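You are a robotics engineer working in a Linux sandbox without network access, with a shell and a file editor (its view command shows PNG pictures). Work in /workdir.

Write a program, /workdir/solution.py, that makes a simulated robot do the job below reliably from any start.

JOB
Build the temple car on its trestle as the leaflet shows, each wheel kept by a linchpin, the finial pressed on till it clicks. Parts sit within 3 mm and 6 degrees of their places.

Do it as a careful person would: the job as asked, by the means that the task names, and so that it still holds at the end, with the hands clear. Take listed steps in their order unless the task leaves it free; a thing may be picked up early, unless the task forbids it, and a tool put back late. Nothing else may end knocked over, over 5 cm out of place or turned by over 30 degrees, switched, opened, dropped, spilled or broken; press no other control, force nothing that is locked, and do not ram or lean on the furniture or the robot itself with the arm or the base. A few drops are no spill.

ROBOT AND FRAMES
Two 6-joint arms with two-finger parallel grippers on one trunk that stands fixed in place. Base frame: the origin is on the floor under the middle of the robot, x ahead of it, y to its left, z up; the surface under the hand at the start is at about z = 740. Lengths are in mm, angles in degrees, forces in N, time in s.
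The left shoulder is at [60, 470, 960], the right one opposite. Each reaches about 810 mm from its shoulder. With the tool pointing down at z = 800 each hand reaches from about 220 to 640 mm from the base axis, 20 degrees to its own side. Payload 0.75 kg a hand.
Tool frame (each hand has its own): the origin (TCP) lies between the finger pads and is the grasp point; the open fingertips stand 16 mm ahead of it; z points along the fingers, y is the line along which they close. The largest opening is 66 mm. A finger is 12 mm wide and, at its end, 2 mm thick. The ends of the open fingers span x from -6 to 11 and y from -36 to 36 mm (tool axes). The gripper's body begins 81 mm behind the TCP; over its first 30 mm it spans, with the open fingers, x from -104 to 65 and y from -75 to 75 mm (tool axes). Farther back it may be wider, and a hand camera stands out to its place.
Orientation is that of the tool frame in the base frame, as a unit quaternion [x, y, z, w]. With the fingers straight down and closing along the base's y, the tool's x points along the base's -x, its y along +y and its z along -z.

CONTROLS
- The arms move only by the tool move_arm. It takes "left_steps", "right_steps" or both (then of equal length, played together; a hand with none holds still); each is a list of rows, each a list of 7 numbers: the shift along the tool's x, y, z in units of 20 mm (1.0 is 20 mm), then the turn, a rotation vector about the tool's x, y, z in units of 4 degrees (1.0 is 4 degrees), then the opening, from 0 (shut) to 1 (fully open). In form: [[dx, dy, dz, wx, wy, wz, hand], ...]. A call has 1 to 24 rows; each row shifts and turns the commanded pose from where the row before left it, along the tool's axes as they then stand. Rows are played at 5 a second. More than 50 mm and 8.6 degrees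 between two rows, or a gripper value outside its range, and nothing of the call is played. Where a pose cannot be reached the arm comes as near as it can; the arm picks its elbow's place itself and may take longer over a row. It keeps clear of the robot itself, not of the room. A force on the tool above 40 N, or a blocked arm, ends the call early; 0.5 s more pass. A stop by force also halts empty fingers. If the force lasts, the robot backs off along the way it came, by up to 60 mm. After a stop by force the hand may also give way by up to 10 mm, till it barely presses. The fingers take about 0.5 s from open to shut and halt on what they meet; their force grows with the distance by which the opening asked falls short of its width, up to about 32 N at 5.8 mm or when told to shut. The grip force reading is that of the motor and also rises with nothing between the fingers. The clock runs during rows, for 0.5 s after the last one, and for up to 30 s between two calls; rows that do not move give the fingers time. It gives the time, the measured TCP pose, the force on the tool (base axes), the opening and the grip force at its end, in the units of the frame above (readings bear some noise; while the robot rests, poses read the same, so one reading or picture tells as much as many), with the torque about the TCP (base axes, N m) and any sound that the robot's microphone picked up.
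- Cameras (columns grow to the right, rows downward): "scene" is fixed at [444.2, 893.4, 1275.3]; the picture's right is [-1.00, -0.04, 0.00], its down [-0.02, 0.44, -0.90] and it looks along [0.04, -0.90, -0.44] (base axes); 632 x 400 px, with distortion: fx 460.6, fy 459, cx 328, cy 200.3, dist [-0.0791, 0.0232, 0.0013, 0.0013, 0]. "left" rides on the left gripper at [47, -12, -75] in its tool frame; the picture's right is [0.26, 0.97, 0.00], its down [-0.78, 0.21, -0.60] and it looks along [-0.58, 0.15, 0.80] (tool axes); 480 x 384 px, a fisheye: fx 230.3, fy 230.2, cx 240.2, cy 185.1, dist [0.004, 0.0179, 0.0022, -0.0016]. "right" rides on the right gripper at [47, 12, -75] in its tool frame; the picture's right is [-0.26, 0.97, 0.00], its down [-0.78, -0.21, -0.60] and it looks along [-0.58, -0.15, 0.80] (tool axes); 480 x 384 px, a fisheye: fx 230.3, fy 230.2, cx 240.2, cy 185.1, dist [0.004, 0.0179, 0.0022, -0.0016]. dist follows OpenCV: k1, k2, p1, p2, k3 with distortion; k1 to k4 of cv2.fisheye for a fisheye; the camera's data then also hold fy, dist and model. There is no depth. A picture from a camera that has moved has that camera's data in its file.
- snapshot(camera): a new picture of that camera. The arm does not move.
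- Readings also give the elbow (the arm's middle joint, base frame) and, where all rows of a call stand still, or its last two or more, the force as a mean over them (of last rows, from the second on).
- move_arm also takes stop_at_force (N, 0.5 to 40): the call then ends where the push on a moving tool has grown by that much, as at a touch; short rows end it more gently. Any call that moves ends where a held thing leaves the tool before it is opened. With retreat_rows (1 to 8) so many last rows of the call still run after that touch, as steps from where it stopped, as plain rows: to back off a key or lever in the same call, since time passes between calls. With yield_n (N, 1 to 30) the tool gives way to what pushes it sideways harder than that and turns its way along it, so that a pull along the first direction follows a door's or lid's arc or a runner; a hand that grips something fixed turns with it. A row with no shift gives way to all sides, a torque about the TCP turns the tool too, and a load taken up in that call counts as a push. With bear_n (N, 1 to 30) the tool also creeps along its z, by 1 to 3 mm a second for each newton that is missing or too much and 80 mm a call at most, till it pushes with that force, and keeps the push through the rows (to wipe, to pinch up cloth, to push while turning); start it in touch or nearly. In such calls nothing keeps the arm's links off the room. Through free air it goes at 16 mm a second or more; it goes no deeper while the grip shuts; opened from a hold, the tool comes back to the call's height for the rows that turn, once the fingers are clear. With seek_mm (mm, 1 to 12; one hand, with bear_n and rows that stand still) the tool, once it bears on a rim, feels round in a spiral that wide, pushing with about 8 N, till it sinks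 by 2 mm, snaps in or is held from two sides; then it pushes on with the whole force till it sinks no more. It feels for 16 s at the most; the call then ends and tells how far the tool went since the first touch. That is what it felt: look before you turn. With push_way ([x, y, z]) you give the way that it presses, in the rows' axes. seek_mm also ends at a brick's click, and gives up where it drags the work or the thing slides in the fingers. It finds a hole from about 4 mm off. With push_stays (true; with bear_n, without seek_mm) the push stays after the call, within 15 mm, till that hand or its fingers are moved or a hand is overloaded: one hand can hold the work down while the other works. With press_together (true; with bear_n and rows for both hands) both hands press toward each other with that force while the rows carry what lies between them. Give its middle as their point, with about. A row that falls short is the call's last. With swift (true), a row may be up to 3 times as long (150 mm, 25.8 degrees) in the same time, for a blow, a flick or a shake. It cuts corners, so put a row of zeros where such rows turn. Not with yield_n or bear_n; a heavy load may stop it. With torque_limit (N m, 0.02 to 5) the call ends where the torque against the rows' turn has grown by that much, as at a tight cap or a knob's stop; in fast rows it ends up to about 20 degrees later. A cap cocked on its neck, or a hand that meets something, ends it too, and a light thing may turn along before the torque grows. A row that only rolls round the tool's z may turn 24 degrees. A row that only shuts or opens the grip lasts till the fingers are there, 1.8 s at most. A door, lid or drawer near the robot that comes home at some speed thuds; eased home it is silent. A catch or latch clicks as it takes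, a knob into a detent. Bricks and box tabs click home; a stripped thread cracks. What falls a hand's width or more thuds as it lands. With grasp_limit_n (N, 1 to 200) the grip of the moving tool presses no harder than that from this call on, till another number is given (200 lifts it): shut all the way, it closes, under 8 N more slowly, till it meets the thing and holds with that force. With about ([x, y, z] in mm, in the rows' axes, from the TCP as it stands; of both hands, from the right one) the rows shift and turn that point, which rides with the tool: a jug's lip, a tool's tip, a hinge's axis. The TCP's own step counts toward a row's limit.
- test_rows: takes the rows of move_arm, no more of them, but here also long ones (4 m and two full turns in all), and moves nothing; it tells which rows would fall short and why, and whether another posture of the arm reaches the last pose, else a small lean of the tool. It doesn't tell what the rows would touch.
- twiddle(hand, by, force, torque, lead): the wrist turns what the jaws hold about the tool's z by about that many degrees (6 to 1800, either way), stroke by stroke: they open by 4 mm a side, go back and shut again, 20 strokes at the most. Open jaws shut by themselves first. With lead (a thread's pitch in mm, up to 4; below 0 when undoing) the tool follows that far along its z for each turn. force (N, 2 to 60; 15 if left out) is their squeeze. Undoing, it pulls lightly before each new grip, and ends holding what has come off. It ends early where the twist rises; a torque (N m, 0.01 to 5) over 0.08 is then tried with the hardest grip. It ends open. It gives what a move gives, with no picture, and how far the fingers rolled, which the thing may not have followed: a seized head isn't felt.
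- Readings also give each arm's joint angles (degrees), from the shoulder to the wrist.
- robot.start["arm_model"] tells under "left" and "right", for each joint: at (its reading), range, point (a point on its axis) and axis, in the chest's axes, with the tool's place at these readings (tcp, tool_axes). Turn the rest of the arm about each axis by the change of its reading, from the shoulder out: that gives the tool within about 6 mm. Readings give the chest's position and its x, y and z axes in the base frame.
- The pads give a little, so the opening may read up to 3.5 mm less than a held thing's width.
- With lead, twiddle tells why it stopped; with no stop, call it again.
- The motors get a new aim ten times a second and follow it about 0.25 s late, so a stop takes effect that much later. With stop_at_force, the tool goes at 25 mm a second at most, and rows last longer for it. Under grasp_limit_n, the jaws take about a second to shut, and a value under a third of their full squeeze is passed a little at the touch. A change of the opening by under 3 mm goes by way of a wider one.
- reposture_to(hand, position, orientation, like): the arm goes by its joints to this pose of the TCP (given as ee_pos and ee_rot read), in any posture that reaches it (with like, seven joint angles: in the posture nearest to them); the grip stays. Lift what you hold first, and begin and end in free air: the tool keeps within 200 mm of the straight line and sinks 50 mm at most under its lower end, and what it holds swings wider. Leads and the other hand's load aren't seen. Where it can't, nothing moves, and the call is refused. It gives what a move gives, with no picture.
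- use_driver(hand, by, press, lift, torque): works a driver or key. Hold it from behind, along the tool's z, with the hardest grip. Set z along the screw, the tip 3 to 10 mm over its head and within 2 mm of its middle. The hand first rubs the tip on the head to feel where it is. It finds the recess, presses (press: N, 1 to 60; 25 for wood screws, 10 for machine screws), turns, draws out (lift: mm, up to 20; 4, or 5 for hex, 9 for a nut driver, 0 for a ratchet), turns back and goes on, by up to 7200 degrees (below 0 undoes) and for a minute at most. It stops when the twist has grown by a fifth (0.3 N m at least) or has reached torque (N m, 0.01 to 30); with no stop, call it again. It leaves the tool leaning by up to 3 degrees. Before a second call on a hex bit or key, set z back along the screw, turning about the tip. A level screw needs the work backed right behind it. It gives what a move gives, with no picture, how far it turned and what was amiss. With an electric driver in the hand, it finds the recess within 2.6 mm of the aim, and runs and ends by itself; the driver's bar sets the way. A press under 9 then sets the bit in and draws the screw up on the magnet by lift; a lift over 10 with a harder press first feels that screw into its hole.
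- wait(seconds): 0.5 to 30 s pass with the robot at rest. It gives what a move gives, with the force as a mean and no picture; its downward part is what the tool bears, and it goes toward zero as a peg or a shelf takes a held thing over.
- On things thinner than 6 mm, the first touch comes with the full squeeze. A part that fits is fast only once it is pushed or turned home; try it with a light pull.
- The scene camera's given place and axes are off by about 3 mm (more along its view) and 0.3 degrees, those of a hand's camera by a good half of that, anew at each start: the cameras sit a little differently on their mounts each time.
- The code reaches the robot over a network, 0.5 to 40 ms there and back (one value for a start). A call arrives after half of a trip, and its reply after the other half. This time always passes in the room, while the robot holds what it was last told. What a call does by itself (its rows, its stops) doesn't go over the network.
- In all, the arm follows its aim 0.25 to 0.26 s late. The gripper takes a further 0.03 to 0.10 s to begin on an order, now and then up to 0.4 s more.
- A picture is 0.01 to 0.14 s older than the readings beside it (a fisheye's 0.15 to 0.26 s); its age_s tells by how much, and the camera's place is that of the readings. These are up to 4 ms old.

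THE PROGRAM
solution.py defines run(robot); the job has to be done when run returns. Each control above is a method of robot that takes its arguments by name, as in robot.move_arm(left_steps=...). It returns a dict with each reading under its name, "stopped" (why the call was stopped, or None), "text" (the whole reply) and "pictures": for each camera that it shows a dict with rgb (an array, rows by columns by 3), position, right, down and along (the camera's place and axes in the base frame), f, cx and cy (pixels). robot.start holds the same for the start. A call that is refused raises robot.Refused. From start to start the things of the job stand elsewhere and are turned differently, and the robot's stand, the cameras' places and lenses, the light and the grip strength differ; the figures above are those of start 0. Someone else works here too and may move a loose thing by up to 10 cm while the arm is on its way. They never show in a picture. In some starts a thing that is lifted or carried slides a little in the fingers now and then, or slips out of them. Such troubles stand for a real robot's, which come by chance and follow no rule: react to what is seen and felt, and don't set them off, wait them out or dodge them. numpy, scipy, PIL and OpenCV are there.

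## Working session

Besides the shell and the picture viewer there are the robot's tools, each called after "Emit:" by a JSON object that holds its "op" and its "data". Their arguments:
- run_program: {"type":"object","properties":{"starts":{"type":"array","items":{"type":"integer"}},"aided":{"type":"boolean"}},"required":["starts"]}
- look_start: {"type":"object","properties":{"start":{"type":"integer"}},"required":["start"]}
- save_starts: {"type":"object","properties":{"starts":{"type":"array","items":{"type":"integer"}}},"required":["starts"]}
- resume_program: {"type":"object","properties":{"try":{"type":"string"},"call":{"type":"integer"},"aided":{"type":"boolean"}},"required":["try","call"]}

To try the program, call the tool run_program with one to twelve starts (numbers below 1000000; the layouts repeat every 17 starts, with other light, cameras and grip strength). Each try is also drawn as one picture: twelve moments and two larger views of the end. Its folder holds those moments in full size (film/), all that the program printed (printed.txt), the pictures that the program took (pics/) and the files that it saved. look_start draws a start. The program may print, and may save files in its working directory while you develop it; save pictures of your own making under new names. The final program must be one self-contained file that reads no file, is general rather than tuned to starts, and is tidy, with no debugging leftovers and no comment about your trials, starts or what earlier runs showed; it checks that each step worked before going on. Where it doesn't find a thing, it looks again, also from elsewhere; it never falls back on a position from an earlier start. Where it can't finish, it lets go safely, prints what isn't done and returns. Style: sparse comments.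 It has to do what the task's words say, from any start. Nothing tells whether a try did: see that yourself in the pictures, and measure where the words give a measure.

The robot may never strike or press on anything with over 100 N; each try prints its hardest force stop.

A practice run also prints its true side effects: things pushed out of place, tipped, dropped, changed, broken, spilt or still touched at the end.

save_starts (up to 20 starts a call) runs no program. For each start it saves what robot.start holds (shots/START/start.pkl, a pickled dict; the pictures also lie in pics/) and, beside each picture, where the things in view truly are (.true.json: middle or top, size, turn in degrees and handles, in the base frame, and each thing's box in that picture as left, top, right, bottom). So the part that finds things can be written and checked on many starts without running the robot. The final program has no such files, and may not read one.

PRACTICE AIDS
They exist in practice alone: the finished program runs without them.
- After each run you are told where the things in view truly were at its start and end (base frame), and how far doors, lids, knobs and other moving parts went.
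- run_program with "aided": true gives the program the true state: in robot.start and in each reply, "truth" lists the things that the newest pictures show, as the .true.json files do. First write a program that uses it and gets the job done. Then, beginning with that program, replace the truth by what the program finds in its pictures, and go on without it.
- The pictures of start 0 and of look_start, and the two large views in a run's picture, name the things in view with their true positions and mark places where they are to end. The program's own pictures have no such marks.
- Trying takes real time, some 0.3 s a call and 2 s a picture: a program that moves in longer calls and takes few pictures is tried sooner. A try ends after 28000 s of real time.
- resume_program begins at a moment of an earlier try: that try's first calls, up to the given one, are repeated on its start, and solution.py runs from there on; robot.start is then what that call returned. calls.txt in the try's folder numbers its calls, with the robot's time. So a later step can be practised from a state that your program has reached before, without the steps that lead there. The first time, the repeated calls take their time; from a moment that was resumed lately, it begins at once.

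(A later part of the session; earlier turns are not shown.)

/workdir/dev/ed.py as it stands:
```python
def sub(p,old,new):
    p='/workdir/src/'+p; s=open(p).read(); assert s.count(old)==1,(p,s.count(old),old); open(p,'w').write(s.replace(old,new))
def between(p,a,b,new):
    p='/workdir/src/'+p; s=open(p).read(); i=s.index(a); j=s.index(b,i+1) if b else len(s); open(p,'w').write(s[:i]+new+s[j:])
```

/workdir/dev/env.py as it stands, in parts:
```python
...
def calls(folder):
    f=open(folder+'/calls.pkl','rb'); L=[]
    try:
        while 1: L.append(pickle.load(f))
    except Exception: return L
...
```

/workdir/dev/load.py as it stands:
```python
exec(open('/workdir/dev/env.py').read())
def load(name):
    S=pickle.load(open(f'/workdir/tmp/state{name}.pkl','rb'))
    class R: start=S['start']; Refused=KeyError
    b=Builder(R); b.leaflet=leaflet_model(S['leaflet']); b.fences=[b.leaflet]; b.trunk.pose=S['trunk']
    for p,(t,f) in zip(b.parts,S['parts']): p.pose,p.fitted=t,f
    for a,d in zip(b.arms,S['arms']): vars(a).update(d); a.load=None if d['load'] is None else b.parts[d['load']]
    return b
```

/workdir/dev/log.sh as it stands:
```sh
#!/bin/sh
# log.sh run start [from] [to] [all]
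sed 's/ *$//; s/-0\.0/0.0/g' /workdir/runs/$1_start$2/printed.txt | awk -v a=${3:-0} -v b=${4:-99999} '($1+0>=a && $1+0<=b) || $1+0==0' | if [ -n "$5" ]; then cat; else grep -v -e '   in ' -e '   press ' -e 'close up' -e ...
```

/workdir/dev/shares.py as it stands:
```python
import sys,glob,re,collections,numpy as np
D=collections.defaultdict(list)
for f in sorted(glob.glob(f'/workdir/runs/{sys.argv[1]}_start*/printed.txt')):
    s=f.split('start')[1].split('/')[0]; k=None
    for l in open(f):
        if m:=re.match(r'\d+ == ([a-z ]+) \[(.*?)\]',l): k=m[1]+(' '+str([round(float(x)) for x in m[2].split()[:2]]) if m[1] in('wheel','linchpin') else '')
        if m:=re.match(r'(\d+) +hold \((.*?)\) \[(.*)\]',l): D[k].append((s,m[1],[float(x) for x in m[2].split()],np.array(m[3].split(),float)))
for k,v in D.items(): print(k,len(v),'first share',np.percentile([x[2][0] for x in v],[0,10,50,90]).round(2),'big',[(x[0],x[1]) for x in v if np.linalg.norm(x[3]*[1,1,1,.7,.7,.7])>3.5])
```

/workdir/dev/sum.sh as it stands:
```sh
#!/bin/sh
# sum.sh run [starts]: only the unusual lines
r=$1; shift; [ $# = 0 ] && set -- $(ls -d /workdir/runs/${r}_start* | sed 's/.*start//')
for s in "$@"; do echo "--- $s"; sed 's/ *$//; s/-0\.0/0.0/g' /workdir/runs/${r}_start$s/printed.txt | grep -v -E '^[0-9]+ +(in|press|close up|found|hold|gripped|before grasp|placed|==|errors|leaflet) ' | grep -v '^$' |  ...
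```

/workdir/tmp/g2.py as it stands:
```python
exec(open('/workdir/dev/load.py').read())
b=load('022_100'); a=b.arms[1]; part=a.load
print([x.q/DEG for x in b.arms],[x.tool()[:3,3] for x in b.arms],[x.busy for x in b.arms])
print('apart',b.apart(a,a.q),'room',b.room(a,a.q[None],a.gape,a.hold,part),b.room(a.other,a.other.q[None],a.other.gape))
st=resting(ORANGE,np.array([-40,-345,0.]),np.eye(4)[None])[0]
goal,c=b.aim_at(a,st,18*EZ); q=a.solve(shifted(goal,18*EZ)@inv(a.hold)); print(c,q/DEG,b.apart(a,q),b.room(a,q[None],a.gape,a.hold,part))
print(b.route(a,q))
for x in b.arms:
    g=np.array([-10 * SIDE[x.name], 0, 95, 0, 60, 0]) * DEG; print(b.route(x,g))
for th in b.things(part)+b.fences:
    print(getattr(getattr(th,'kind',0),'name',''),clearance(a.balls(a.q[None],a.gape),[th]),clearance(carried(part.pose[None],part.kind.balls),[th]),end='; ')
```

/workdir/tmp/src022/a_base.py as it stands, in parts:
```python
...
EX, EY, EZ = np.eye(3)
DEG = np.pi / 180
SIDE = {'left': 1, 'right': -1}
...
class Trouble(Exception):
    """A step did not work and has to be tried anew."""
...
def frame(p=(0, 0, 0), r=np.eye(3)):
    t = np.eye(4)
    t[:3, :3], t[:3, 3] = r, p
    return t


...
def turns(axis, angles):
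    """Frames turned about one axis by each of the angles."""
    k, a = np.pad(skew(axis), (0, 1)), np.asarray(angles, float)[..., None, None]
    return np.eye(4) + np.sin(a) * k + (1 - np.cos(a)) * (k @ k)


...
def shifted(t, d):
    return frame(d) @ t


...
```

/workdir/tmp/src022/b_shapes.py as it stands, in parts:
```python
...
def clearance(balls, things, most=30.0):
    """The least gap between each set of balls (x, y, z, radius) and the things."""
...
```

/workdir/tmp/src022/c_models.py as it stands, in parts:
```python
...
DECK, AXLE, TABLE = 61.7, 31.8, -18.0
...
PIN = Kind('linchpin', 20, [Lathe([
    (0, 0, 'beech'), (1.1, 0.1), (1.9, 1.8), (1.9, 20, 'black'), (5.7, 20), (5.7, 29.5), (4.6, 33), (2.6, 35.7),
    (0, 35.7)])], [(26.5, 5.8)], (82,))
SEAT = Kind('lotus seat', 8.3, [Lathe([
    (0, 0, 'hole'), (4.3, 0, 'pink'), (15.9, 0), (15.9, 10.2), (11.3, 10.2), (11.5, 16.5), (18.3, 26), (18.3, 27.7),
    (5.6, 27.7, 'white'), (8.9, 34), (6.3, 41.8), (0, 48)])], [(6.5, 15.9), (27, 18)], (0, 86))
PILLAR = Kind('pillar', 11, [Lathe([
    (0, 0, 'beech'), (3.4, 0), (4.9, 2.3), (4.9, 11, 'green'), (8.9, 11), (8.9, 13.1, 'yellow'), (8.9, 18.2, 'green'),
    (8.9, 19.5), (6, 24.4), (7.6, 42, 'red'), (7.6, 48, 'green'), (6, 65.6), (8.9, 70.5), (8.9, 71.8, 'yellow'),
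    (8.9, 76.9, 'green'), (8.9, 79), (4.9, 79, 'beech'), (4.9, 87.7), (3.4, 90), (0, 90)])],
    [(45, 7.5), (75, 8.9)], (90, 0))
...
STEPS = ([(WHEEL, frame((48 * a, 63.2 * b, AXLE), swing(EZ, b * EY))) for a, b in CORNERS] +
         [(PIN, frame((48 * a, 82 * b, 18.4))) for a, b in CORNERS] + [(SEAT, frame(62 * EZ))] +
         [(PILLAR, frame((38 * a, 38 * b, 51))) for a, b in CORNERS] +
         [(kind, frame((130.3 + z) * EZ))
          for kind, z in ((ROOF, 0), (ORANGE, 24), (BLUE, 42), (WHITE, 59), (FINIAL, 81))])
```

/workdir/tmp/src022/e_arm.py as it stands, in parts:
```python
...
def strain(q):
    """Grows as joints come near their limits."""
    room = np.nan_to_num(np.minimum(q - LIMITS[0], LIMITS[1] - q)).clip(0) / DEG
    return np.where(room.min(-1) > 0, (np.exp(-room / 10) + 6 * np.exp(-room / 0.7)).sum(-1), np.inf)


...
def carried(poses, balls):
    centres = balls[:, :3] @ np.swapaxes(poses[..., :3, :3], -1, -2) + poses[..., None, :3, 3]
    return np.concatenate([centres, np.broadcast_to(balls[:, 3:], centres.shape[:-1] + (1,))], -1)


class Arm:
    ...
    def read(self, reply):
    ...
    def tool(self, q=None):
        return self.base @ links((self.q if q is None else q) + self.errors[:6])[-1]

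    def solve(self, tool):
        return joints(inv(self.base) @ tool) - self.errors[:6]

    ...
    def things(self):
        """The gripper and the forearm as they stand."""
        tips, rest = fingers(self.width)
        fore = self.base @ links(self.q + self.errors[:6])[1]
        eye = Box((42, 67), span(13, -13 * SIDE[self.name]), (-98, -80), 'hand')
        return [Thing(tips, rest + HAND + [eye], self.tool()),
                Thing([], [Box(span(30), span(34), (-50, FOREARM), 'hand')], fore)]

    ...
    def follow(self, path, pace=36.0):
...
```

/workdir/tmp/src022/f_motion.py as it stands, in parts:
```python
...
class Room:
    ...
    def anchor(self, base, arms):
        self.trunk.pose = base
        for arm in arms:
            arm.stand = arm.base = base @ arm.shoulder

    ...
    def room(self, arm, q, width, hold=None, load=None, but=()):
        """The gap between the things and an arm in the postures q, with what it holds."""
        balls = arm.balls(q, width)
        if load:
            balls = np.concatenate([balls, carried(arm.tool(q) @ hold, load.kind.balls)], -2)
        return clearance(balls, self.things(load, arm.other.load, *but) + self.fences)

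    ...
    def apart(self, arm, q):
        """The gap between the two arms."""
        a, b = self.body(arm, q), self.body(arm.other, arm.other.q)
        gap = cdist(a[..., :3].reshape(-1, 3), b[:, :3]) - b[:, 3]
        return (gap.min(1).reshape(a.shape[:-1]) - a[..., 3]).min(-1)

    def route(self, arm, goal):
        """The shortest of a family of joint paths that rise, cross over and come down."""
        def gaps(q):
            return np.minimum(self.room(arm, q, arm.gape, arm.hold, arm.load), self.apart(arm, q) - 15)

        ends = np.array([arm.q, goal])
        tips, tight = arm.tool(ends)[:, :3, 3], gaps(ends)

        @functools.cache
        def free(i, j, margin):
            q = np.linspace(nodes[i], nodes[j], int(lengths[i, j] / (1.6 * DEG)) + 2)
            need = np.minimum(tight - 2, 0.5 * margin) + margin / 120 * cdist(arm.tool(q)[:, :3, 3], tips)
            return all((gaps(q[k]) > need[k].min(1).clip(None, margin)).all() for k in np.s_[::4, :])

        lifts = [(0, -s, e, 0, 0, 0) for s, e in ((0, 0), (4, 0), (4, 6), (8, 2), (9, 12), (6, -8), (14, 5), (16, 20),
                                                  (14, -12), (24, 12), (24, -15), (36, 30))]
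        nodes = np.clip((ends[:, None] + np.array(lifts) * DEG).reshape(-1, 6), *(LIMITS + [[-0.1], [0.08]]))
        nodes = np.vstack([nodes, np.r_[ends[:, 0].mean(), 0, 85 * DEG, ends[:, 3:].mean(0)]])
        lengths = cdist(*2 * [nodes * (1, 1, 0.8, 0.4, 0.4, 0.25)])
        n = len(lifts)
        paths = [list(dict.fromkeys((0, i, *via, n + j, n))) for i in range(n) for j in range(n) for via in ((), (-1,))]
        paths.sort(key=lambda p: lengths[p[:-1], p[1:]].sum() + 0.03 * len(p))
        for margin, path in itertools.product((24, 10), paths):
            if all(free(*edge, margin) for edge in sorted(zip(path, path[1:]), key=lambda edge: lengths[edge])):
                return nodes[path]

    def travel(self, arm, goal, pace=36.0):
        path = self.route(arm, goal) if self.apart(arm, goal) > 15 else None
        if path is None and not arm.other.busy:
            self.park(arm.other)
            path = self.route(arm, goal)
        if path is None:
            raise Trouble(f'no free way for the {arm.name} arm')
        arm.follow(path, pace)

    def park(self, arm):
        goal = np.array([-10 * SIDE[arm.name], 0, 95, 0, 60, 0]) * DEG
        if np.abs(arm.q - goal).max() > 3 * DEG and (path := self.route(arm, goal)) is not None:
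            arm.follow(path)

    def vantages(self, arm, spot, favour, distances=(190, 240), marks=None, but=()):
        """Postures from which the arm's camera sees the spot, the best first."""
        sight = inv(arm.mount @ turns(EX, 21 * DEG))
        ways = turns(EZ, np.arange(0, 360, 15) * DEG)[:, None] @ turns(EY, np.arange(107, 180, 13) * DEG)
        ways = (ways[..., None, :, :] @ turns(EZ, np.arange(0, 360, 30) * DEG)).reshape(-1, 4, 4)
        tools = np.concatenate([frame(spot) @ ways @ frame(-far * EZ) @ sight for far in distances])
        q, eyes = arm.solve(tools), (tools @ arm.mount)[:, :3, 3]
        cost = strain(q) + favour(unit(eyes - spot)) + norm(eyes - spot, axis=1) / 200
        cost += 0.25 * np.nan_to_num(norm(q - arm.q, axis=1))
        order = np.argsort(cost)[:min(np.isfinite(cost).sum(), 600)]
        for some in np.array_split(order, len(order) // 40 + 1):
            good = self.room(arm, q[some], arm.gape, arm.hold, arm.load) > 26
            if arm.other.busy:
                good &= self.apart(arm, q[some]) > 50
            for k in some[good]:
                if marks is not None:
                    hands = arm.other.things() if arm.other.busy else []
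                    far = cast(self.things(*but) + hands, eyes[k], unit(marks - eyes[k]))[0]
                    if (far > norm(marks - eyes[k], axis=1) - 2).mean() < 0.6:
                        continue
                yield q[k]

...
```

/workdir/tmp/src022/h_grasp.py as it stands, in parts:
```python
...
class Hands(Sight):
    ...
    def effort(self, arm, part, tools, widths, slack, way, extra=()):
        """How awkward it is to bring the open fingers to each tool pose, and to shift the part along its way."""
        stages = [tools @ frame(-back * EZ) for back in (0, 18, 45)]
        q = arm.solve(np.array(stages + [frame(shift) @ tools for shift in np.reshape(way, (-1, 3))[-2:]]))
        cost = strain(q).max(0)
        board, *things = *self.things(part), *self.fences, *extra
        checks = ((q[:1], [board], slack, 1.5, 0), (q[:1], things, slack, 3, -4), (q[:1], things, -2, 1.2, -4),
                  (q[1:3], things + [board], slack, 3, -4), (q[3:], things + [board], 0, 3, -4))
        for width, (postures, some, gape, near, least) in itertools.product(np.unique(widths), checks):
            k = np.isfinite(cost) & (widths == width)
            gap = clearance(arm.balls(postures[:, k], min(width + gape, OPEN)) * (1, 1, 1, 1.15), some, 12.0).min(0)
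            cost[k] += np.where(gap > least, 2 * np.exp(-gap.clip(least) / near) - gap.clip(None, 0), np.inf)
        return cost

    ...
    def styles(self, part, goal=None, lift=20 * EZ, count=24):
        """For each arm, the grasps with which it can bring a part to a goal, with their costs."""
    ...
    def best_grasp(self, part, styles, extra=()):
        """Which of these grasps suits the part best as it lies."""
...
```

```bash
cd /workdir && python - <<'EOF'
exec(open('dev/ed.py').read())
between('f_motion.py','    def travel(','    def vantages(','''    def travel(self, arm, goal, pace=36.0):
        if not np.isfinite(goal).all():
            raise Trouble(f'the {arm.name} arm is at the end of its reach')
        path = self.route(arm, goal) if self.apart(arm, goal) > 15 else None
        if path is None and not arm.other.busy:
            if not self.park(arm.other) and self.park(arm):
                self.park(arm.other)
            path = self.route(arm, goal)
        if path is None:
            raise Trouble(f'no free way for the {arm.name} arm')
        arm.follow(path, pace)

    def park(self, arm):
        goal = np.array([-10 * SIDE[arm.name], 0, 95, 0, 60, 0]) * DEG
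        if np.abs(arm.q - goal).max() > 3 * DEG:
            if (path := self.route(arm, goal)) is None:
                return False
            arm.follow(path)
        return True

''')
sub('f_motion.py','''                                                  (14, -12), (24, 12), (24, -15), (36, 30))]''','''                                                  (14, -12), (24, 12), (24, -15), (36, 30), (24, 45), (45, 70))]''')
sub('h_grasp.py','[board], slack, 1.5, 0)','[board], slack, 1.5, -2)')
EOF
cat > tmp/g3.py <<'EOF'
exec(open('/workdir/dev/load.py').read())
b=load('022_132'); rng=np.random.default_rng(1); res=collections.Counter(); t=time.time()
for a in b.arms: a.follow=(lambda a:lambda path,pace=0:setattr(a,'q',path[-1]))(a)
while sum(res.values())<150:
    for a in b.arms:
        while 1:
            T=frame(rng.uniform((-200,-300,40),(120,300,300)))@turns(EZ,rng.uniform(0,6.3))@turns(EY,rng.uniform(95,180)*DEG)@turns(EZ,rng.uniform(0,6.3)); q=a.solve(T)
            if np.isfinite(strain(q)) and b.room(a,q[None],66)[0]>14: a.q=q; break
    if not 15<b.apart(a,a.q)<70: continue
    a=b.arms[rng.integers(2)]
    r='first' if b.park(a.other) else 'second' if b.park(a) and b.park(a.other) else 'stuck'; res[r]+=1
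    if r=='stuck': print([x.tool()[:3,3] for x in b.arms],b.apart(a,a.q))
print(res,time.time()-t)
EOF
python tmp/g2.py | sed -n 4,9p | cut -c1-100; python tmp/g1.py | grep -v -e left -e right | cut -c1-60; python tmp/g3.py
```

```text
[[ 1.07  0.54  1.17 -1.    0.95  1.26]
 [ 0.94  0.    1.48 -1.11  1.05  1.83]
 [ 0.82  0.31  2.55 -1.22  1.15  2.4 ]
 [ 0.82  0.73  1.77 -1.22  1.15  2.4 ]]
[[-1.16  0.99  0.95  1.16  0.52 -0.52]
 [-1.16  0.57  1.74  1.16  0.52 -0.52]
132 [ 48.45 -96.51   9.02] [[[0.0, 0.0, 3.0], [-40.0, 0.0, 3
[ 0.3   0.23 -0.17 -1.49  0.71  1.35] [-451.88 -517.77  203.
18.528282215068618
115 [ 48.51 -96.31   9.06] [[[0.0, 0.0, 3.0], [-40.0, 0.0, 3
[ 0.31  0.28 -0.21 -1.39  0.87  1.24] [-451.2  -517.74  202.
19.78906425615411
109 [  2.91 -91.24   9.05] [[[0.0, 0.0, 35.0]]]
[-0.07 -0.13 -0.38  0.   -0.71  1.63] [-458.05 -568.26  203.
20.745582308405226
Counter({'first': 147, 'second': 3}) 11.140044212341309
```

```bash
cd /workdir && cat > tmp/g4.py <<'EOF'
exec(open('/workdir/dev/load.py').read())
b=load('022_132'); K=eval(sys.argv[1]); off=eval(sys.argv[2]); step=15
b.anchor(frame(-np.r_[np.array((514,48))+off,758]),b.arms)
for a in b.arms: a.errors=np.zeros(12)
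part=[p for p in b.parts if p.kind is K][0]
for p in b.parts:
    if p.kind not in (PIN,PILLAR) and p is not part: p.pose=None
if len(sys.argv)>3:   # state when it is due
    for k,place in STEPS:
        if k is K: break
        p=[p for p in b.parts if p.kind is k and not p.fitted][0]; p.pose,p.fitted=place,True
t=time.time(); ys=np.arange(-465,-40,step) if K is not SEAT else np.arange(45,466,step)
for x in np.arange(180,-236,-step):
    row=''
    for y in ys:
        part.pose=frame((x,y,0 if -200<x<120 and abs(y)<430 else TABLE))
        if clearance(carried(shifted(part.pose,EZ)[None],K.balls),b.things(part)+b.fences)[0]<-.2: row+='  #'; continue
        c=b.best_grasp(part,b.styles(part,count=24)).cost
        if c>10: c=b.best_grasp(part,b.styles(part,count=72)).cost
        row+='  .' if c<10 else '  X' if c==np.inf else '%3d'%c
    print('%4d'%x,row)
print(time.time()-t)
EOF
python tmp/g4.py ORANGE '(0,0)' > tmp/o1.txt & python tmp/g4.py ORANGE '(0,0)' due > tmp/o2.txt; wait; cat tmp/o1.txt tmp/o2.txt
```

```text
 180   .  .  .  .  .  .  .  .  .  .  .  .  .  .  .  .  .  .  . 59  X  X  X  X  X  X  X  X  X
 165   .  .  .  .  .  .  .  .  .  .  .  .  .  .  .  .  .  . 19  X  X  X  X  X  X  X  X  X  X
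 150   .  .  .  .  .  .  .  .  .  .  .  .  .  .  .  . 10 20  X  X  X  X  X  X  X  X  X  X  X
 135   .  .  #  #  #  #  #  #  #  #  #  #  #  #  #  #  #  #  #  #  #  #  #  #  #  #  #  #  #
 120   .  #  #  #  #  #  #  #  #  #  #  #  #  #  #  #  #  #  #  #  #  #  #  #  #  #  #  #  #
 105   .  #  #  .  .  .  .  .  .  .  .  .  .  .  .  .  . 14  X  X  X  X 64  X  X  X  X  X  #
  90   .  #  #  .  .  .  .  .  .  .  .  .  .  .  .  .  #  #  #  #  #  #  #  X  X  X  X  #  #
  75   .  #  #  .  .  .  .  .  .  .  .  .  .  .  .  #  #  #  #  #  #  #  #  #  X  X  X  #  #
  60   .  #  #  .  .  .  .  .  .  .  .  .  .  .  .  #  #  #  #  #  #  #  #  # 36  X  X  #  #
  45   .  #  #  .  .  .  .  .  .  .  .  .  .  .  .  #  #  #  #  #  #  #  #  #  X 19  X  #  #
  30   .  #  #  .  .  .  .  .  .  .  .  .  .  .  .  #  #  #  #  #  #  #  #  #  . 22  X  #  #
  15   .  #  #  .  .  .  .  .  .  .  .  .  .  .  .  .  #  #  #  #  #  #  #  .  . 17 27  #  #
   0   .  #  #  .  .  .  .  .  .  .  .  .  .  .  .  .  #  #  #  #  #  #  #  .  . 15  X  #  #
 -15   .  #  #  .  .  .  .  .  .  .  .  .  .  .  .  #  #  #  #  #  #  #  #  .  .  . 25  #  #
 -30   .  #  #  .  .  .  .  .  .  .  .  .  .  .  .  #  #  #  #  #  #  #  #  #  .  . 10  #  #
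 -45   .  #  #  .  .  .  .  .  .  .  .  .  .  .  .  #  #  #  #  #  #  #  #  #  .  .  .  #  #
 -60   .  #  #  .  .  .  .  .  .  .  .  .  .  .  .  #  #  #  #  #  #  #  #  .  .  .  .  #  #
 -75   .  #  #  .  .  .  .  .  .  .  .  .  .  .  .  .  .  .  .  .  .  .  .  .  .  .  .  #  #
 -90   .  #  #  .  .  .  .  .  .  .  .  .  .  .  .  #  #  #  #  #  #  #  #  #  .  .  .  #  #
-105   .  #  #  .  .  .  .  .  .  .  .  .  .  .  .  #  #  #  #  #  #  #  #  #  .  .  .  .  #
-120   .  #  #  .  .  .  .  .  .  .  .  .  .  .  .  #  #  #  #  #  #  #  #  #  .  .  .  .  .
-135   .  #  #  .  .  .  .  .  .  .  .  .  .  .  .  #  #  #  #  #  #  #  #  #  .  .  .  .  .
-150   .  #  #  .  .  .  .  .  .  .  .  .  .  .  .  #  #  #  #  #  #  #  #  #  .  .  .  .  .
-165   .  #  #  .  .  .  .  .  .  .  .  .  .  .  .  #  #  #  #  #  #  #  #  #  .  .  .  .  .
-180   .  #  #  .  .  .  .  .  .  .  .  .  .  .  .  .  .  .  .  .  .  .  .  .  .  .  .  .  .
-195   .  #  #  .  .  .  .  .  .  .  .  .  .  .  .  .  .  .  .  .  .  .  .  .  .  .  .  .  .
-210   .  #  #  #  #  #  #  #  #  #  #  #  #  #  #  #  #  #  #  #  #  #  #  #  #  #  #  #  #
-225   .  .  #  #  #  #  #  #  #  #  #  #  #  #  #  #  #  #  #  #  #  #  #  #  #  #  #  #  #
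41.42369103431702
 180   .  .  .  .  .  .  .  .  .  .  .  .  .  .  .  .  .  .  .  .  .  . 12  X  X  X  X  X  X
 165   .  .  .  .  .  .  .  .  .  .  .  .  .  .  .  .  .  .  .  .  .  . 13  X  X  X  X  X  X
 150   .  .  .  .  .  .  .  .  .  .  .  .  .  .  .  .  .  .  .  .  .  .  X  X  X  X  X  X  X
 135   .  .  #  #  #  #  #  #  #  #  #  #  #  #  #  #  #  #  #  #  #  #  #  #  #  #  #  #  #
 120   .  #  #  #  #  #  #  #  #  #  #  #  #  #  #  #  #  #  #  #  #  #  #  #  #  #  #  #  #
 105   .  #  #  .  .  .  .  .  .  .  .  .  .  .  .  .  .  .  .  .  .  .  .  .  .  . 19  X  #
  90   .  #  #  .  .  .  .  .  .  .  .  .  .  .  .  .  #  #  #  #  #  #  #  .  .  .  #  #  #
  75   .  #  #  .  .  .  .  .  .  .  .  .  .  .  .  #  #  #  #  #  #  #  #  #  .  #  #  #  #
  60   .  #  #  .  .  .  .  .  .  .  .  .  .  .  .  #  #  #  #  #  #  #  #  #  .  #  #  #  #
  45   .  #  #  .  .  .  .  .  .  .  .  .  .  .  .  #  #  #  #  #  #  #  #  #  .  #  #  #  #
  30   .  #  #  .  .  .  .  .  .  .  .  .  .  .  .  #  #  #  #  #  #  #  #  #  .  #  #  #  #
  15   .  #  #  .  .  .  .  .  .  .  .  .  .  .  .  .  #  #  #  #  #  #  #  .  .  .  #  #  #
   0   .  #  #  .  .  .  .  .  .  .  .  .  .  .  .  .  #  #  #  #  #  #  #  .  .  . 12  #  #
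 -15   .  #  #  .  .  .  .  .  .  .  .  .  .  .  .  #  #  #  #  #  #  #  #  .  .  .  #  #  #
 -30   .  #  #  .  .  .  .  .  .  .  .  .  .  .  .  #  #  #  #  #  #  #  #  #  .  #  #  #  #
 -45   .  #  #  .  .  .  .  .  .  .  .  .  .  .  .  #  #  #  #  #  #  #  #  #  .  #  #  #  #
 -60   .  #  #  .  .  .  .  .  .  .  .  .  .  .  .  #  #  #  #  #  #  #  #  .  .  #  #  #  #
 -75   .  #  #  .  .  .  .  .  .  .  .  .  .  .  .  .  .  .  .  .  .  .  .  .  .  #  #  #  #
 -90   .  #  #  .  .  .  .  .  .  .  .  .  .  .  .  #  #  #  #  #  #  #  #  #  .  .  #  #  #
-105   .  #  #  .  .  .  .  .  .  .  .  .  .  .  .  #  #  #  #  #  #  #  #  #  .  .  .  .  #
-120   .  #  #  .  .  .  .  .  .  .  .  .  .  .  .  #  #  #  #  #  #  #  #  #  .  .  .  .  .
-135   .  #  #  .  .  .  .  .  .  .  .  .  .  .  .  #  #  #  #  #  #  #  #  #  .  .  .  .  .
-150   .  #  #  .  .  .  .  .  .  .  .  .  .  .  .  #  #  #  #  #  #  #  #  #  .  .  .  .  .
-165   .  #  #  .  .  .  .  .  .  .  .  .  .  .  .  #  #  #  #  #  #  #  #  #  .  .  .  .  .
-180   .  #  #  .  .  .  .  .  .  .  .  .  .  .  .  .  .  .  .  .  .  .  .  .  .  .  .  .  .
-195   .  #  #  .  .  .  .  .  .  .  .  .  .  .  .  .  .  .  .  .  .  .  .  .  .  .  .  .  .
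-210   .  #  #  #  #  #  #  #  #  #  #  #  #  #  #  #  #  #  #  #  #  #  #  #  #  #  #  #  #
-225   .  .  #  #  #  #  #  #  #  #  #  #  #  #  #  #  #  #  #  #  #  #  #  #  #  #  #  #  #
29.477015495300293
```

```bash
cd /workdir && python dev/shares.py 021 | head -14; python dev/shares.py 022 | head -14; dev/sum.sh 022 104 105 109 115 116 131 133 | grep -v -e MODE -e CARRIED -e True | head -50
```

```text
wheel [48, 63] 25 first share [0.02 0.19 0.25 0.46] big [('112', '50'), ('129', '49'), ('131', '49'), ('132', '49'), ('132', '80'), ('133', '49')]
wheel [48, -63] 11 first share [0.31 0.32 0.52 0.58] big []
wheel [-48, 63] 15 first share [0.26 0.27 0.49 0.58] big [('112', '176'), ('115', '216')]
wheel [-48, -63] 11 first share [0.54 0.58 0.64 0.72] big []
linchpin [48, 82] 12 first share [0.25 0.31 0.39 0.45] big []
linchpin [48, -82] 11 first share [0.37 0.39 0.48 0.5 ] big []
linchpin [-48, 82] 11 first share [0.37 0.38 0.44 0.47] big []
linchpin [-48, -82] 11 first share [0.31 0.37 0.43 0.46] big []
lotus seat 17 first share [0.22 0.25 0.4  0.51] big [('113', '465'), ('129', '473')]
pillar 46 first share [0.39 0.49 0.55 0.65] big []
roof 11 first share [0.51 0.52 0.58 0.61] big [('114', '740'), ('131', '726')]
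orange dome 12 first share [0.22 0.5  0.68 0.78] big [('112', '777'), ('131', '772')]
blue dome 14 first share [0.54 0.62 0.76 0.84] big []
white dome 12 first share [0.71 0.72 0.79 0.88] big []
None 50 first share [0.04 0.48 0.6  0.68] big [('109', '103')]
wheel [48, 63] 7 first share [0.36 0.36 0.37 0.46] big []
wheel [48, -63] 8 first share [0.1  0.37 0.56 0.65] big [('104', '401')]
wheel [-48, 63] 7 first share [0.4  0.46 0.53 0.6 ] big []
blue dome 1 first share [0.65 0.65 0.65 0.65] big []
wheel [-48, -63] 7 first share [0.52 0.57 0.69 0.7 ] big []
linchpin [48, 82] 11 first share [0.34 0.38 0.51 0.56] big [('105', '561'), ('105', '610')]
linchpin [48, -82] 9 first share [0.43 0.48 0.52 0.64] big []
--- 104
389 a part has slipped in the right hand
401 the wheel has slid in the fingers
 426 STOP clock: 578.4 left_ee_pos: [553.1, 143.2, 885.0] left_ee_rot: [0.73, -0.542, 0.32, 0.265] left_force: [-0.2, -0.3, 0.5] left_moment
427 the right arm stopped: stopped in row 1 (right hand): the held thing left the tool; the commanded pose is now the measured one
 the wheel has left the fingers
--- 105
561 the linchpin has slid in the fingers
 579 JAM linchpin [1.0 -1.6 19.3]
 599 JAM linchpin [1.8 -0.6 19.8]
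610 the linchpin has slid in the fingers
 calls 687 min 27 cpu 86 MB 350
--- 109
103 the orange dome has slid in the fingers
 103 set down 5.10 [5.0 -345.0 0.0] [0.0 0.0 1.0]
 calls 648 min 26 cpu 79 MB 396
--- 115
 258 STOP clock: 331.9 left_ee_pos: [313.0, -136.6, 871.4] left_ee_rot: [0.437, 0.763, -0.133, 0.457] left_force: [0.8, -1.4, 1.1] left_mome
259 the right arm stopped: stopped in row 12 (right hand): the held thing left the tool; the commanded pose is now the measured one
 the orange dome has left the fingers
--- 116
 calls 639 min 26 cpu 71 MB 351
--- 131
 616 JAM linchpin [1.0 1.5 19.8]
628 the right arm is at the end of its reach
 calls 664 min 26 cpu 66 MB 351
--- 133
257 the fingers missed the orange dome
 calls 628 min 27 cpu 70 MB 351
```

```bash
cd /workdir && dev/log.sh 022 133 | grep -A14 'MODE None' | head -24; echo; dev/log.sh 022 133 | grep -A60 -m1 '== ' | grep -v -e gripped -e 'before grasp' | head -40; echo; dev/log.sh 022 105 | grep -A30 -m1 '== linch' | head -30
```

```text
246 MODE None right 2.27 4.00
249 before grasp orange dome [1.0 -1.7 0.4 0.0 0.0 0.0] 0.46 68.03
257 gripped 54.00 46.80 [1.5 2.1 -0.3]
257 TROUBLE
the fingers missed the orange dome
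268 MODE 0 right 2.65 56.00
271 before grasp orange dome [0.5 -0.9 -0.2 0.5 1.2 -0.5] 0.66 99.31
280 gripped 54.00 50.40 [-1.4 0.2 -0.4]
286 CARRIED 50.40 50.40
294   hold (0.58 0.24 0.53) [-0.2 0.7 0.0 0.7 1.2 0.0]
310 placed orange dome [2.9 1.9 0.0 0.7 0.0 0.0] 0.80
316 == wheel [48.0 63.2 31.8] left 1.54 1.07 tilt 72.00 [-198.0 188.2 28.2] 462.80
318 before grasp wheel [-0.2 0.1 0.5 -0.1 -0.1 -0.7] 0.84 109.31
326 gripped 56.80 56.10 [0.1 0.6 -0.4]
340   hold (0.37 0.33 0.33 0.33 0.08 0.14 0.02 0.02 0.01 0.01) [0.3 -0.1 -0.6 -1.7 0.2 -0.6]

316 == wheel [48.0 63.2 31.8] left 1.54 1.07 tilt 72.00 [-198.0 188.2 28.2] 462.80
340   hold (0.37 0.33 0.33 0.33 0.08 0.14 0.02 0.02 0.01 0.01) [0.3 -0.1 -0.6 -1.7 0.2 -0.6]
368 placed wheel [0.1 0.1 -0.1 0.3 -0.1 1.0] 0.74
True
368 == wheel [48.0 -63.2 31.8] right 2.42 1.86 tilt -60.00 [-80.8 -224.2 27.8] 523.70
392   hold (0.64 0.57) [0.1 0.3 -0.3 -1.2 -0.2 -0.2]
420 placed wheel [0.1 0.7 -0.7 -0.2 0.7 -0.7] 0.71
True
420 == wheel [-48.0 63.2 31.8] left 1.10 0.92 tilt 60.00 [-192.2 72.1 28.4] 581.30
444   hold (0.62 0.56) [0.4 -0.6 1.0 0.4 0.3 -0.3]
473 placed wheel [-0.3 -0.5 -0.5 0.7 0.4 0.3] 0.65
True
473 == wheel [-48.0 -63.2 31.8] right 1.33 0.99 tilt 60.00 [-98.6 -135.4 28.2] 637.80
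499   hold (0.70 0.63) [0.6 0.8 0.0 0.4 0.2 -0.3]
531 placed wheel [0.2 -1.4 -0.3 -0.8 0.0 -0.3] 0.62
True
531 == linchpin [48.0 82.0 18.4] left 2.70 2.19 tilt 24.00 [-35.0 205.0 20.9] 711.70
554   hold (0.52 0.43) [0.4 -0.3 1.5 -0.5 -0.4 0.0]
580 placed linchpin [0.7 -1.1 0.6 0.7 1.8 0.0] 0.72
True
580 == linchpin [48.0 -82.0 18.4] right 3.68 3.17 tilt 36.00 [-35.0 -205.0 20.9] 768.80
602   hold (0.62 0.58) [0.3 -0.7 0.9 -0.9 -0.1 0.0]
626 placed linchpin [-1.0 -0.2 1.0 0.6 -1.8 0.0] 0.64
True
calls 628 min 27 cpu 70 MB 351


538 == linchpin [48.0 82.0 18.4] left 2.69 2.18 tilt 24.00 [-35.0 205.0 20.9] 694.90
541 before grasp linchpin [-0.1 -0.1 -0.1 -0.1 0.1 0.0] 1.00 38.33
549 gripped 11.60 10.50 [-0.5 -0.7 -0.7]
561   hold (0.38 0.36 0.41 0.32 0.35 0.15 0.25 0.26 0.27 0.17) [0.0 4.5 1.7 10.5 0.0 0.0]
561 TROUBLE
the linchpin has slid in the fingers
568   hold (0.43 0.39) [-0.1 -0.3 -0.3 -0.1 0.1 0.0]
579 JAM linchpin [1.0 -1.6 19.3]
589   hold (0.42 0.42) [-0.2 -0.2 0.2 -1.2 0.2 0.0]
599 JAM linchpin [1.8 -0.6 19.8]
610   hold (0.55 0.55 0.53) [0.3 -2.9 0.1 -6.8 0.0 0.0]
610 TROUBLE
the linchpin has slid in the fingers
617   hold (0.58 0.51) [0.0 -0.1 0.2 0.0 0.0 0.0]
641 placed linchpin [-0.3 -1.0 0.5 0.6 -1.3 0.0] 0.75
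True
641 == linchpin [48.0 -82.0 18.4] right 3.61 3.10 tilt 36.00 [-35.0 -205.0 20.9] 802.50
643 before grasp linchpin [-0.2 0.9 0.0 0.1 -0.1 0.0] 0.96 33.06
651 gripped 11.60 10.50 [-0.1 1.3 0.4]
662   hold (0.59 0.50) [0.2 -1.6 0.7 -1.1 -0.6 0.0]
685 placed linchpin [0.5 0.5 1.5 -0.6 1.0 0.0] 0.62
True
calls 687 min 27 cpu 86 MB 350
```

```bash
cd /workdir && cat > dev/moved.py <<'EOF'
import pickle,sys,numpy as np
run,names=sys.argv[1],sys.argv[2].split(',')
for s in sys.argv[3:]:
    f=open(f'/workdir/runs/{run}_start{s}/calls.pkl','rb'); n=-1; last={}; print('--',s)
    while 1:
        try: name,k,r=pickle.load(f); n+=1
        except Exception: break
        if name not in('snapshot','start'): continue
        tr=r.get('truth') or []
        if isinstance(tr,dict): tr=tr['things']
        for t in tr:
            if any(x in t['name'] for x in names):
                v=(t.get('centre') or t.get('top'),t.get('yaw'),t.get('tilt'))
                if v!=last.get(t['name']): print(n,t['name'],v); last[t['name']]=v
EOF
python dev/moved.py 022 chassis,trestle,board 133 109 105 131 | head -50
```

```text
-- 133
-- 109
-- 105
-- 131
```

```bash
cd /workdir && python - <<'EOF'
import pickle
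f=open('/workdir/runs/022_start133/calls.pkl','rb'); n=0; names=set()
for n in range(60):
    name,k,r=pickle.load(f)
    tr=r.get('truth')
    if n in(0,4): print(name,type(tr),str(tr)[:300])
    if tr: names|={t['name'] for t in tr}
print(names)
EOF
```

```text
start <class 'list'> [{'name': 'red wheel', 'centre': [322.0, 120.0, 786.0], 'size': [18.0, 57.0, 57.0], 'yaw': -175.0, 'tilt': 0, 'foot_top_z': [758.0, 815.0]}, {'name': 'black linchpin', 'centre': [479.0, 208.0, 779.0], 'size': [12.0, 12.0, 36.0], 'yaw': -90.0, 'tilt': 0, 'foot_top_z': [761.0, 797.0]}, {'name': 'red w
snapshot <class 'list'> [{'name': 'red wheel', 'centre': [322.0, 120.0, 786.0], 'size': [18.0, 57.0, 57.0], 'yaw': -175.0, 'tilt': 0, 'foot_top_z': [758.0, 815.0]}, {'name': 'black linchpin', 'centre': [479.0, 208.0, 779.0], 'size': [12.0, 12.0, 36.0], 'yaw': -90.0, 'tilt': 0, 'foot_top_z': [761.0, 797.0]}, {'name': 'red w
{'orange dome', 'lotus seat', 'car roof', 'green pillar', 'red wheel', 'blue dome', 'black linchpin'}
```

```bash
cd /workdir && cat > dev/moved.py <<'EOF'
# moved.py RUN starts: true places (board frame) of parts on the car, whenever they change (aided runs)
import pickle,sys,numpy as np
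OFF={2:(0,100),4:(50,0),5:(0,-100),6:(0,-100),9:(0,-100),7:(0,50),16:(0,50),8:(50,-50)}
for s in sys.argv[2:]:
    f=open(f'/workdir/runs/{sys.argv[1]}_start{s}/calls.pkl','rb'); n=-1; last={}; print('\n--',s); o=np.r_[np.array((514,48))+OFF.get(int(s)%17,0),758]
    while 1:
        try: name,k,r=pickle.load(f); n+=1
        except Exception: break
        for t in (r.get('truth') or []) if name=='snapshot' else ():
            c=np.array(t['centre'])-o
            if abs(c[0])<60 and abs(c[1])<(70 if 'wheel' in t['name'] else 90) and c[2]<42 and 'dome' not in t['name']:
                key=(t['name'],c[0]>0,c[1]>0); v=tuple(c.astype(int).tolist())
                if v!=last.get(key): print(n,t['name'][0],v,end=' | '); last[key]=v
EOF
python dev/moved.py 022 133 109 105 131 116 115 104| head -50
```

```text
-- 133
367 r (48, 63, 31) | 419 r (48, -62, 31) | 472 r (-48, 62, 31) | 530 r (-48, -64, 31) | 579 r (-47, 63, 31) | 579 r (49, 63, 31) | 579 b (49, 81, 37) | 579 r (48, -63, 31) | 625 r (-48, 62, 31) | 625 r (48, 62, 31) | 625 b (49, 82, 37) | 625 r (-49, -63, 31) | 625 r (47, -61, 31) | 625 b (47, -83, 37) | 
-- 109
394 r (48, 64, 31) | 448 r (47, -64, 31) | 499 r (-49, 64, 31) | 499 r (48, -64, 31) | 550 r (-47, -63, 31) | 600 r (-48, 64, 31) | 600 r (48, 63, 31) | 600 b (48, 83, 37) | 600 r (-47, -62, 31) | 645 r (-49, 64, 31) | 645 r (48, 64, 31) | 645 r (49, -60, 31) | 645 b (49, -81, 37) | 
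-- 105
381 r (48, 63, 31) | 432 r (48, 64, 31) | 432 r (49, -62, 31) | 483 r (-48, 63, 31) | 537 r (-47, -63, 31) | 640 r (-48, 62, 31) | 640 r (49, 63, 31) | 640 b (48, 81, 37) | 640 r (-48, -63, 31) | 640 r (48, -63, 31) | 684 r (-48, 63, 31) | 684 r (48, 64, 31) | 684 b (47, 82, 37) | 684 r (-47, -63, 31) | 684 r (49, -62, 31) | 684 b (49, -81, 37) | 
-- 131
361 r (47, 63, 31) | 414 r (48, -63, 31) | 470 r (-49, 63, 31) | 496 r (-48, 63, 31) | 531 r (48, 63, 31) | 531 r (-47, -65, 31) | 531 r (49, -62, 31) | 581 r (48, 62, 31) | 581 b (48, 82, 37) | 581 r (-48, -64, 31) | 581 r (48, -62, 31) | 661 r (-48, 62, 31) | 661 r (-47, -64, 31) | 661 r (48, -61, 31) | 661 b (49, -81, 37) | 
-- 116
380 r (48, 62, 31) | 433 r (48, -62, 31) | 485 r (-48, 63, 31) | 543 r (48, 63, 31) | 543 r (-47, -65, 31) | 543 r (49, -62, 31) | 588 r (-48, 62, 31) | 588 r (48, 62, 31) | 588 b (49, 82, 37) | 636 b (49, -82, 37) | 
-- 115
360 r (49, 63, 31) | 414 r (48, -64, 31) | 466 r (-47, 62, 31) | 466 r (48, 63, 31) | 528 r (-47, -65, 31) | 528 r (48, -63, 31) | 576 r (-47, 63, 31) | 576 r (49, 63, 31) | 576 b (50, 81, 37) | 576 r (-49, -64, 31) | 576 r (47, -64, 31) | 623 r (48, 63, 31) | 623 b (49, 82, 37) | 623 r (-48, -64, 31) | 623 r (48, -63, 31) | 623 b (48, -82, 37) | 
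-- 104
377 r (48, 62, 31) | 437 r (47, 64, 31) | 437 r (49, -61, 31) | 509 r (-49, 63, 31) | 509 r (47, 63, 31) | 609 r (-47, -62, 31) | 658 r (-48, 63, 31) | 658 r (48, 63, 31) | 658 b (48, 82, 37) | 658 r (-47, -61, 31) | 704 b (47, 82, 37) | 704 b (49, -81, 37) | 
```

View /workdir/runs/020_start101/film.png

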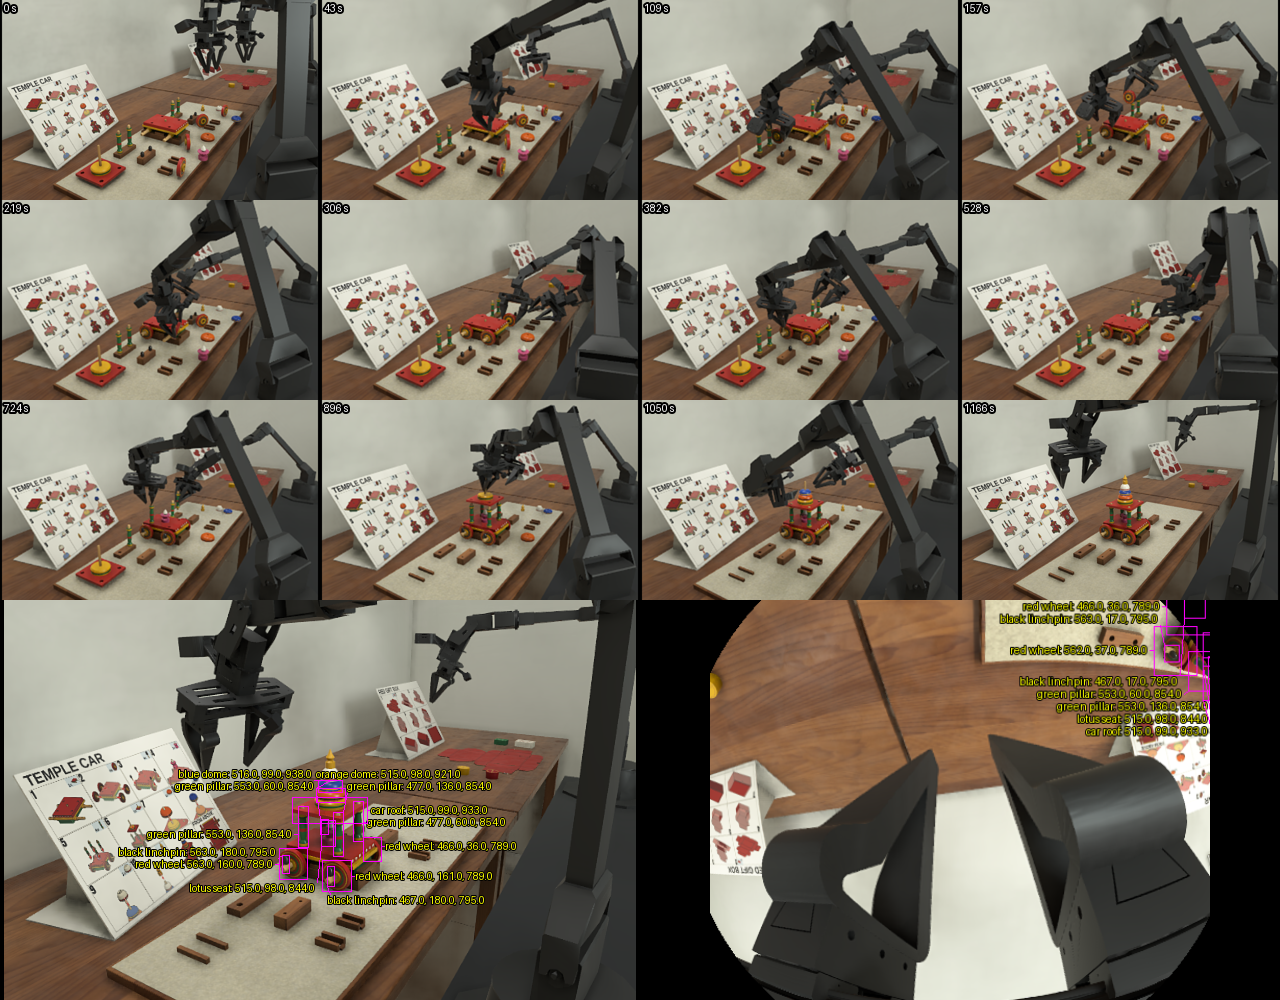

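```bash
cd /workdir && ls start0/pics tmp/*leaf* 2>/dev/null | head -20; python - <<'EOF'
import json,glob
for f in glob.glob('/workdir/shots/0/pics/*.true.json'):
    d=json.load(open(f)); print(f,[k for k in d], {k for t in d['things'] for k in t})
EOF
```

```text
start0/pics:
000_left.json
000_left.png
000_right.json
000_right.png
000_scene.json
000_scene.png
/workdir/shots/0/pics/000_scene.true.json ['time_s', 'things'] {'size', 'centre', 'box', 'tilt', 'yaw', 'name', 'foot_top_z'}
/workdir/shots/0/pics/000_right.true.json ['time_s', 'things'] {'size', 'centre', 'box', 'tilt', 'yaw', 'name', 'foot_top_z'}
/workdir/shots/0/pics/000_left.true.json ['time_s', 'things'] {'size', 'centre', 'box', 'tilt', 'yaw', 'name', 'foot_top_z'}
```

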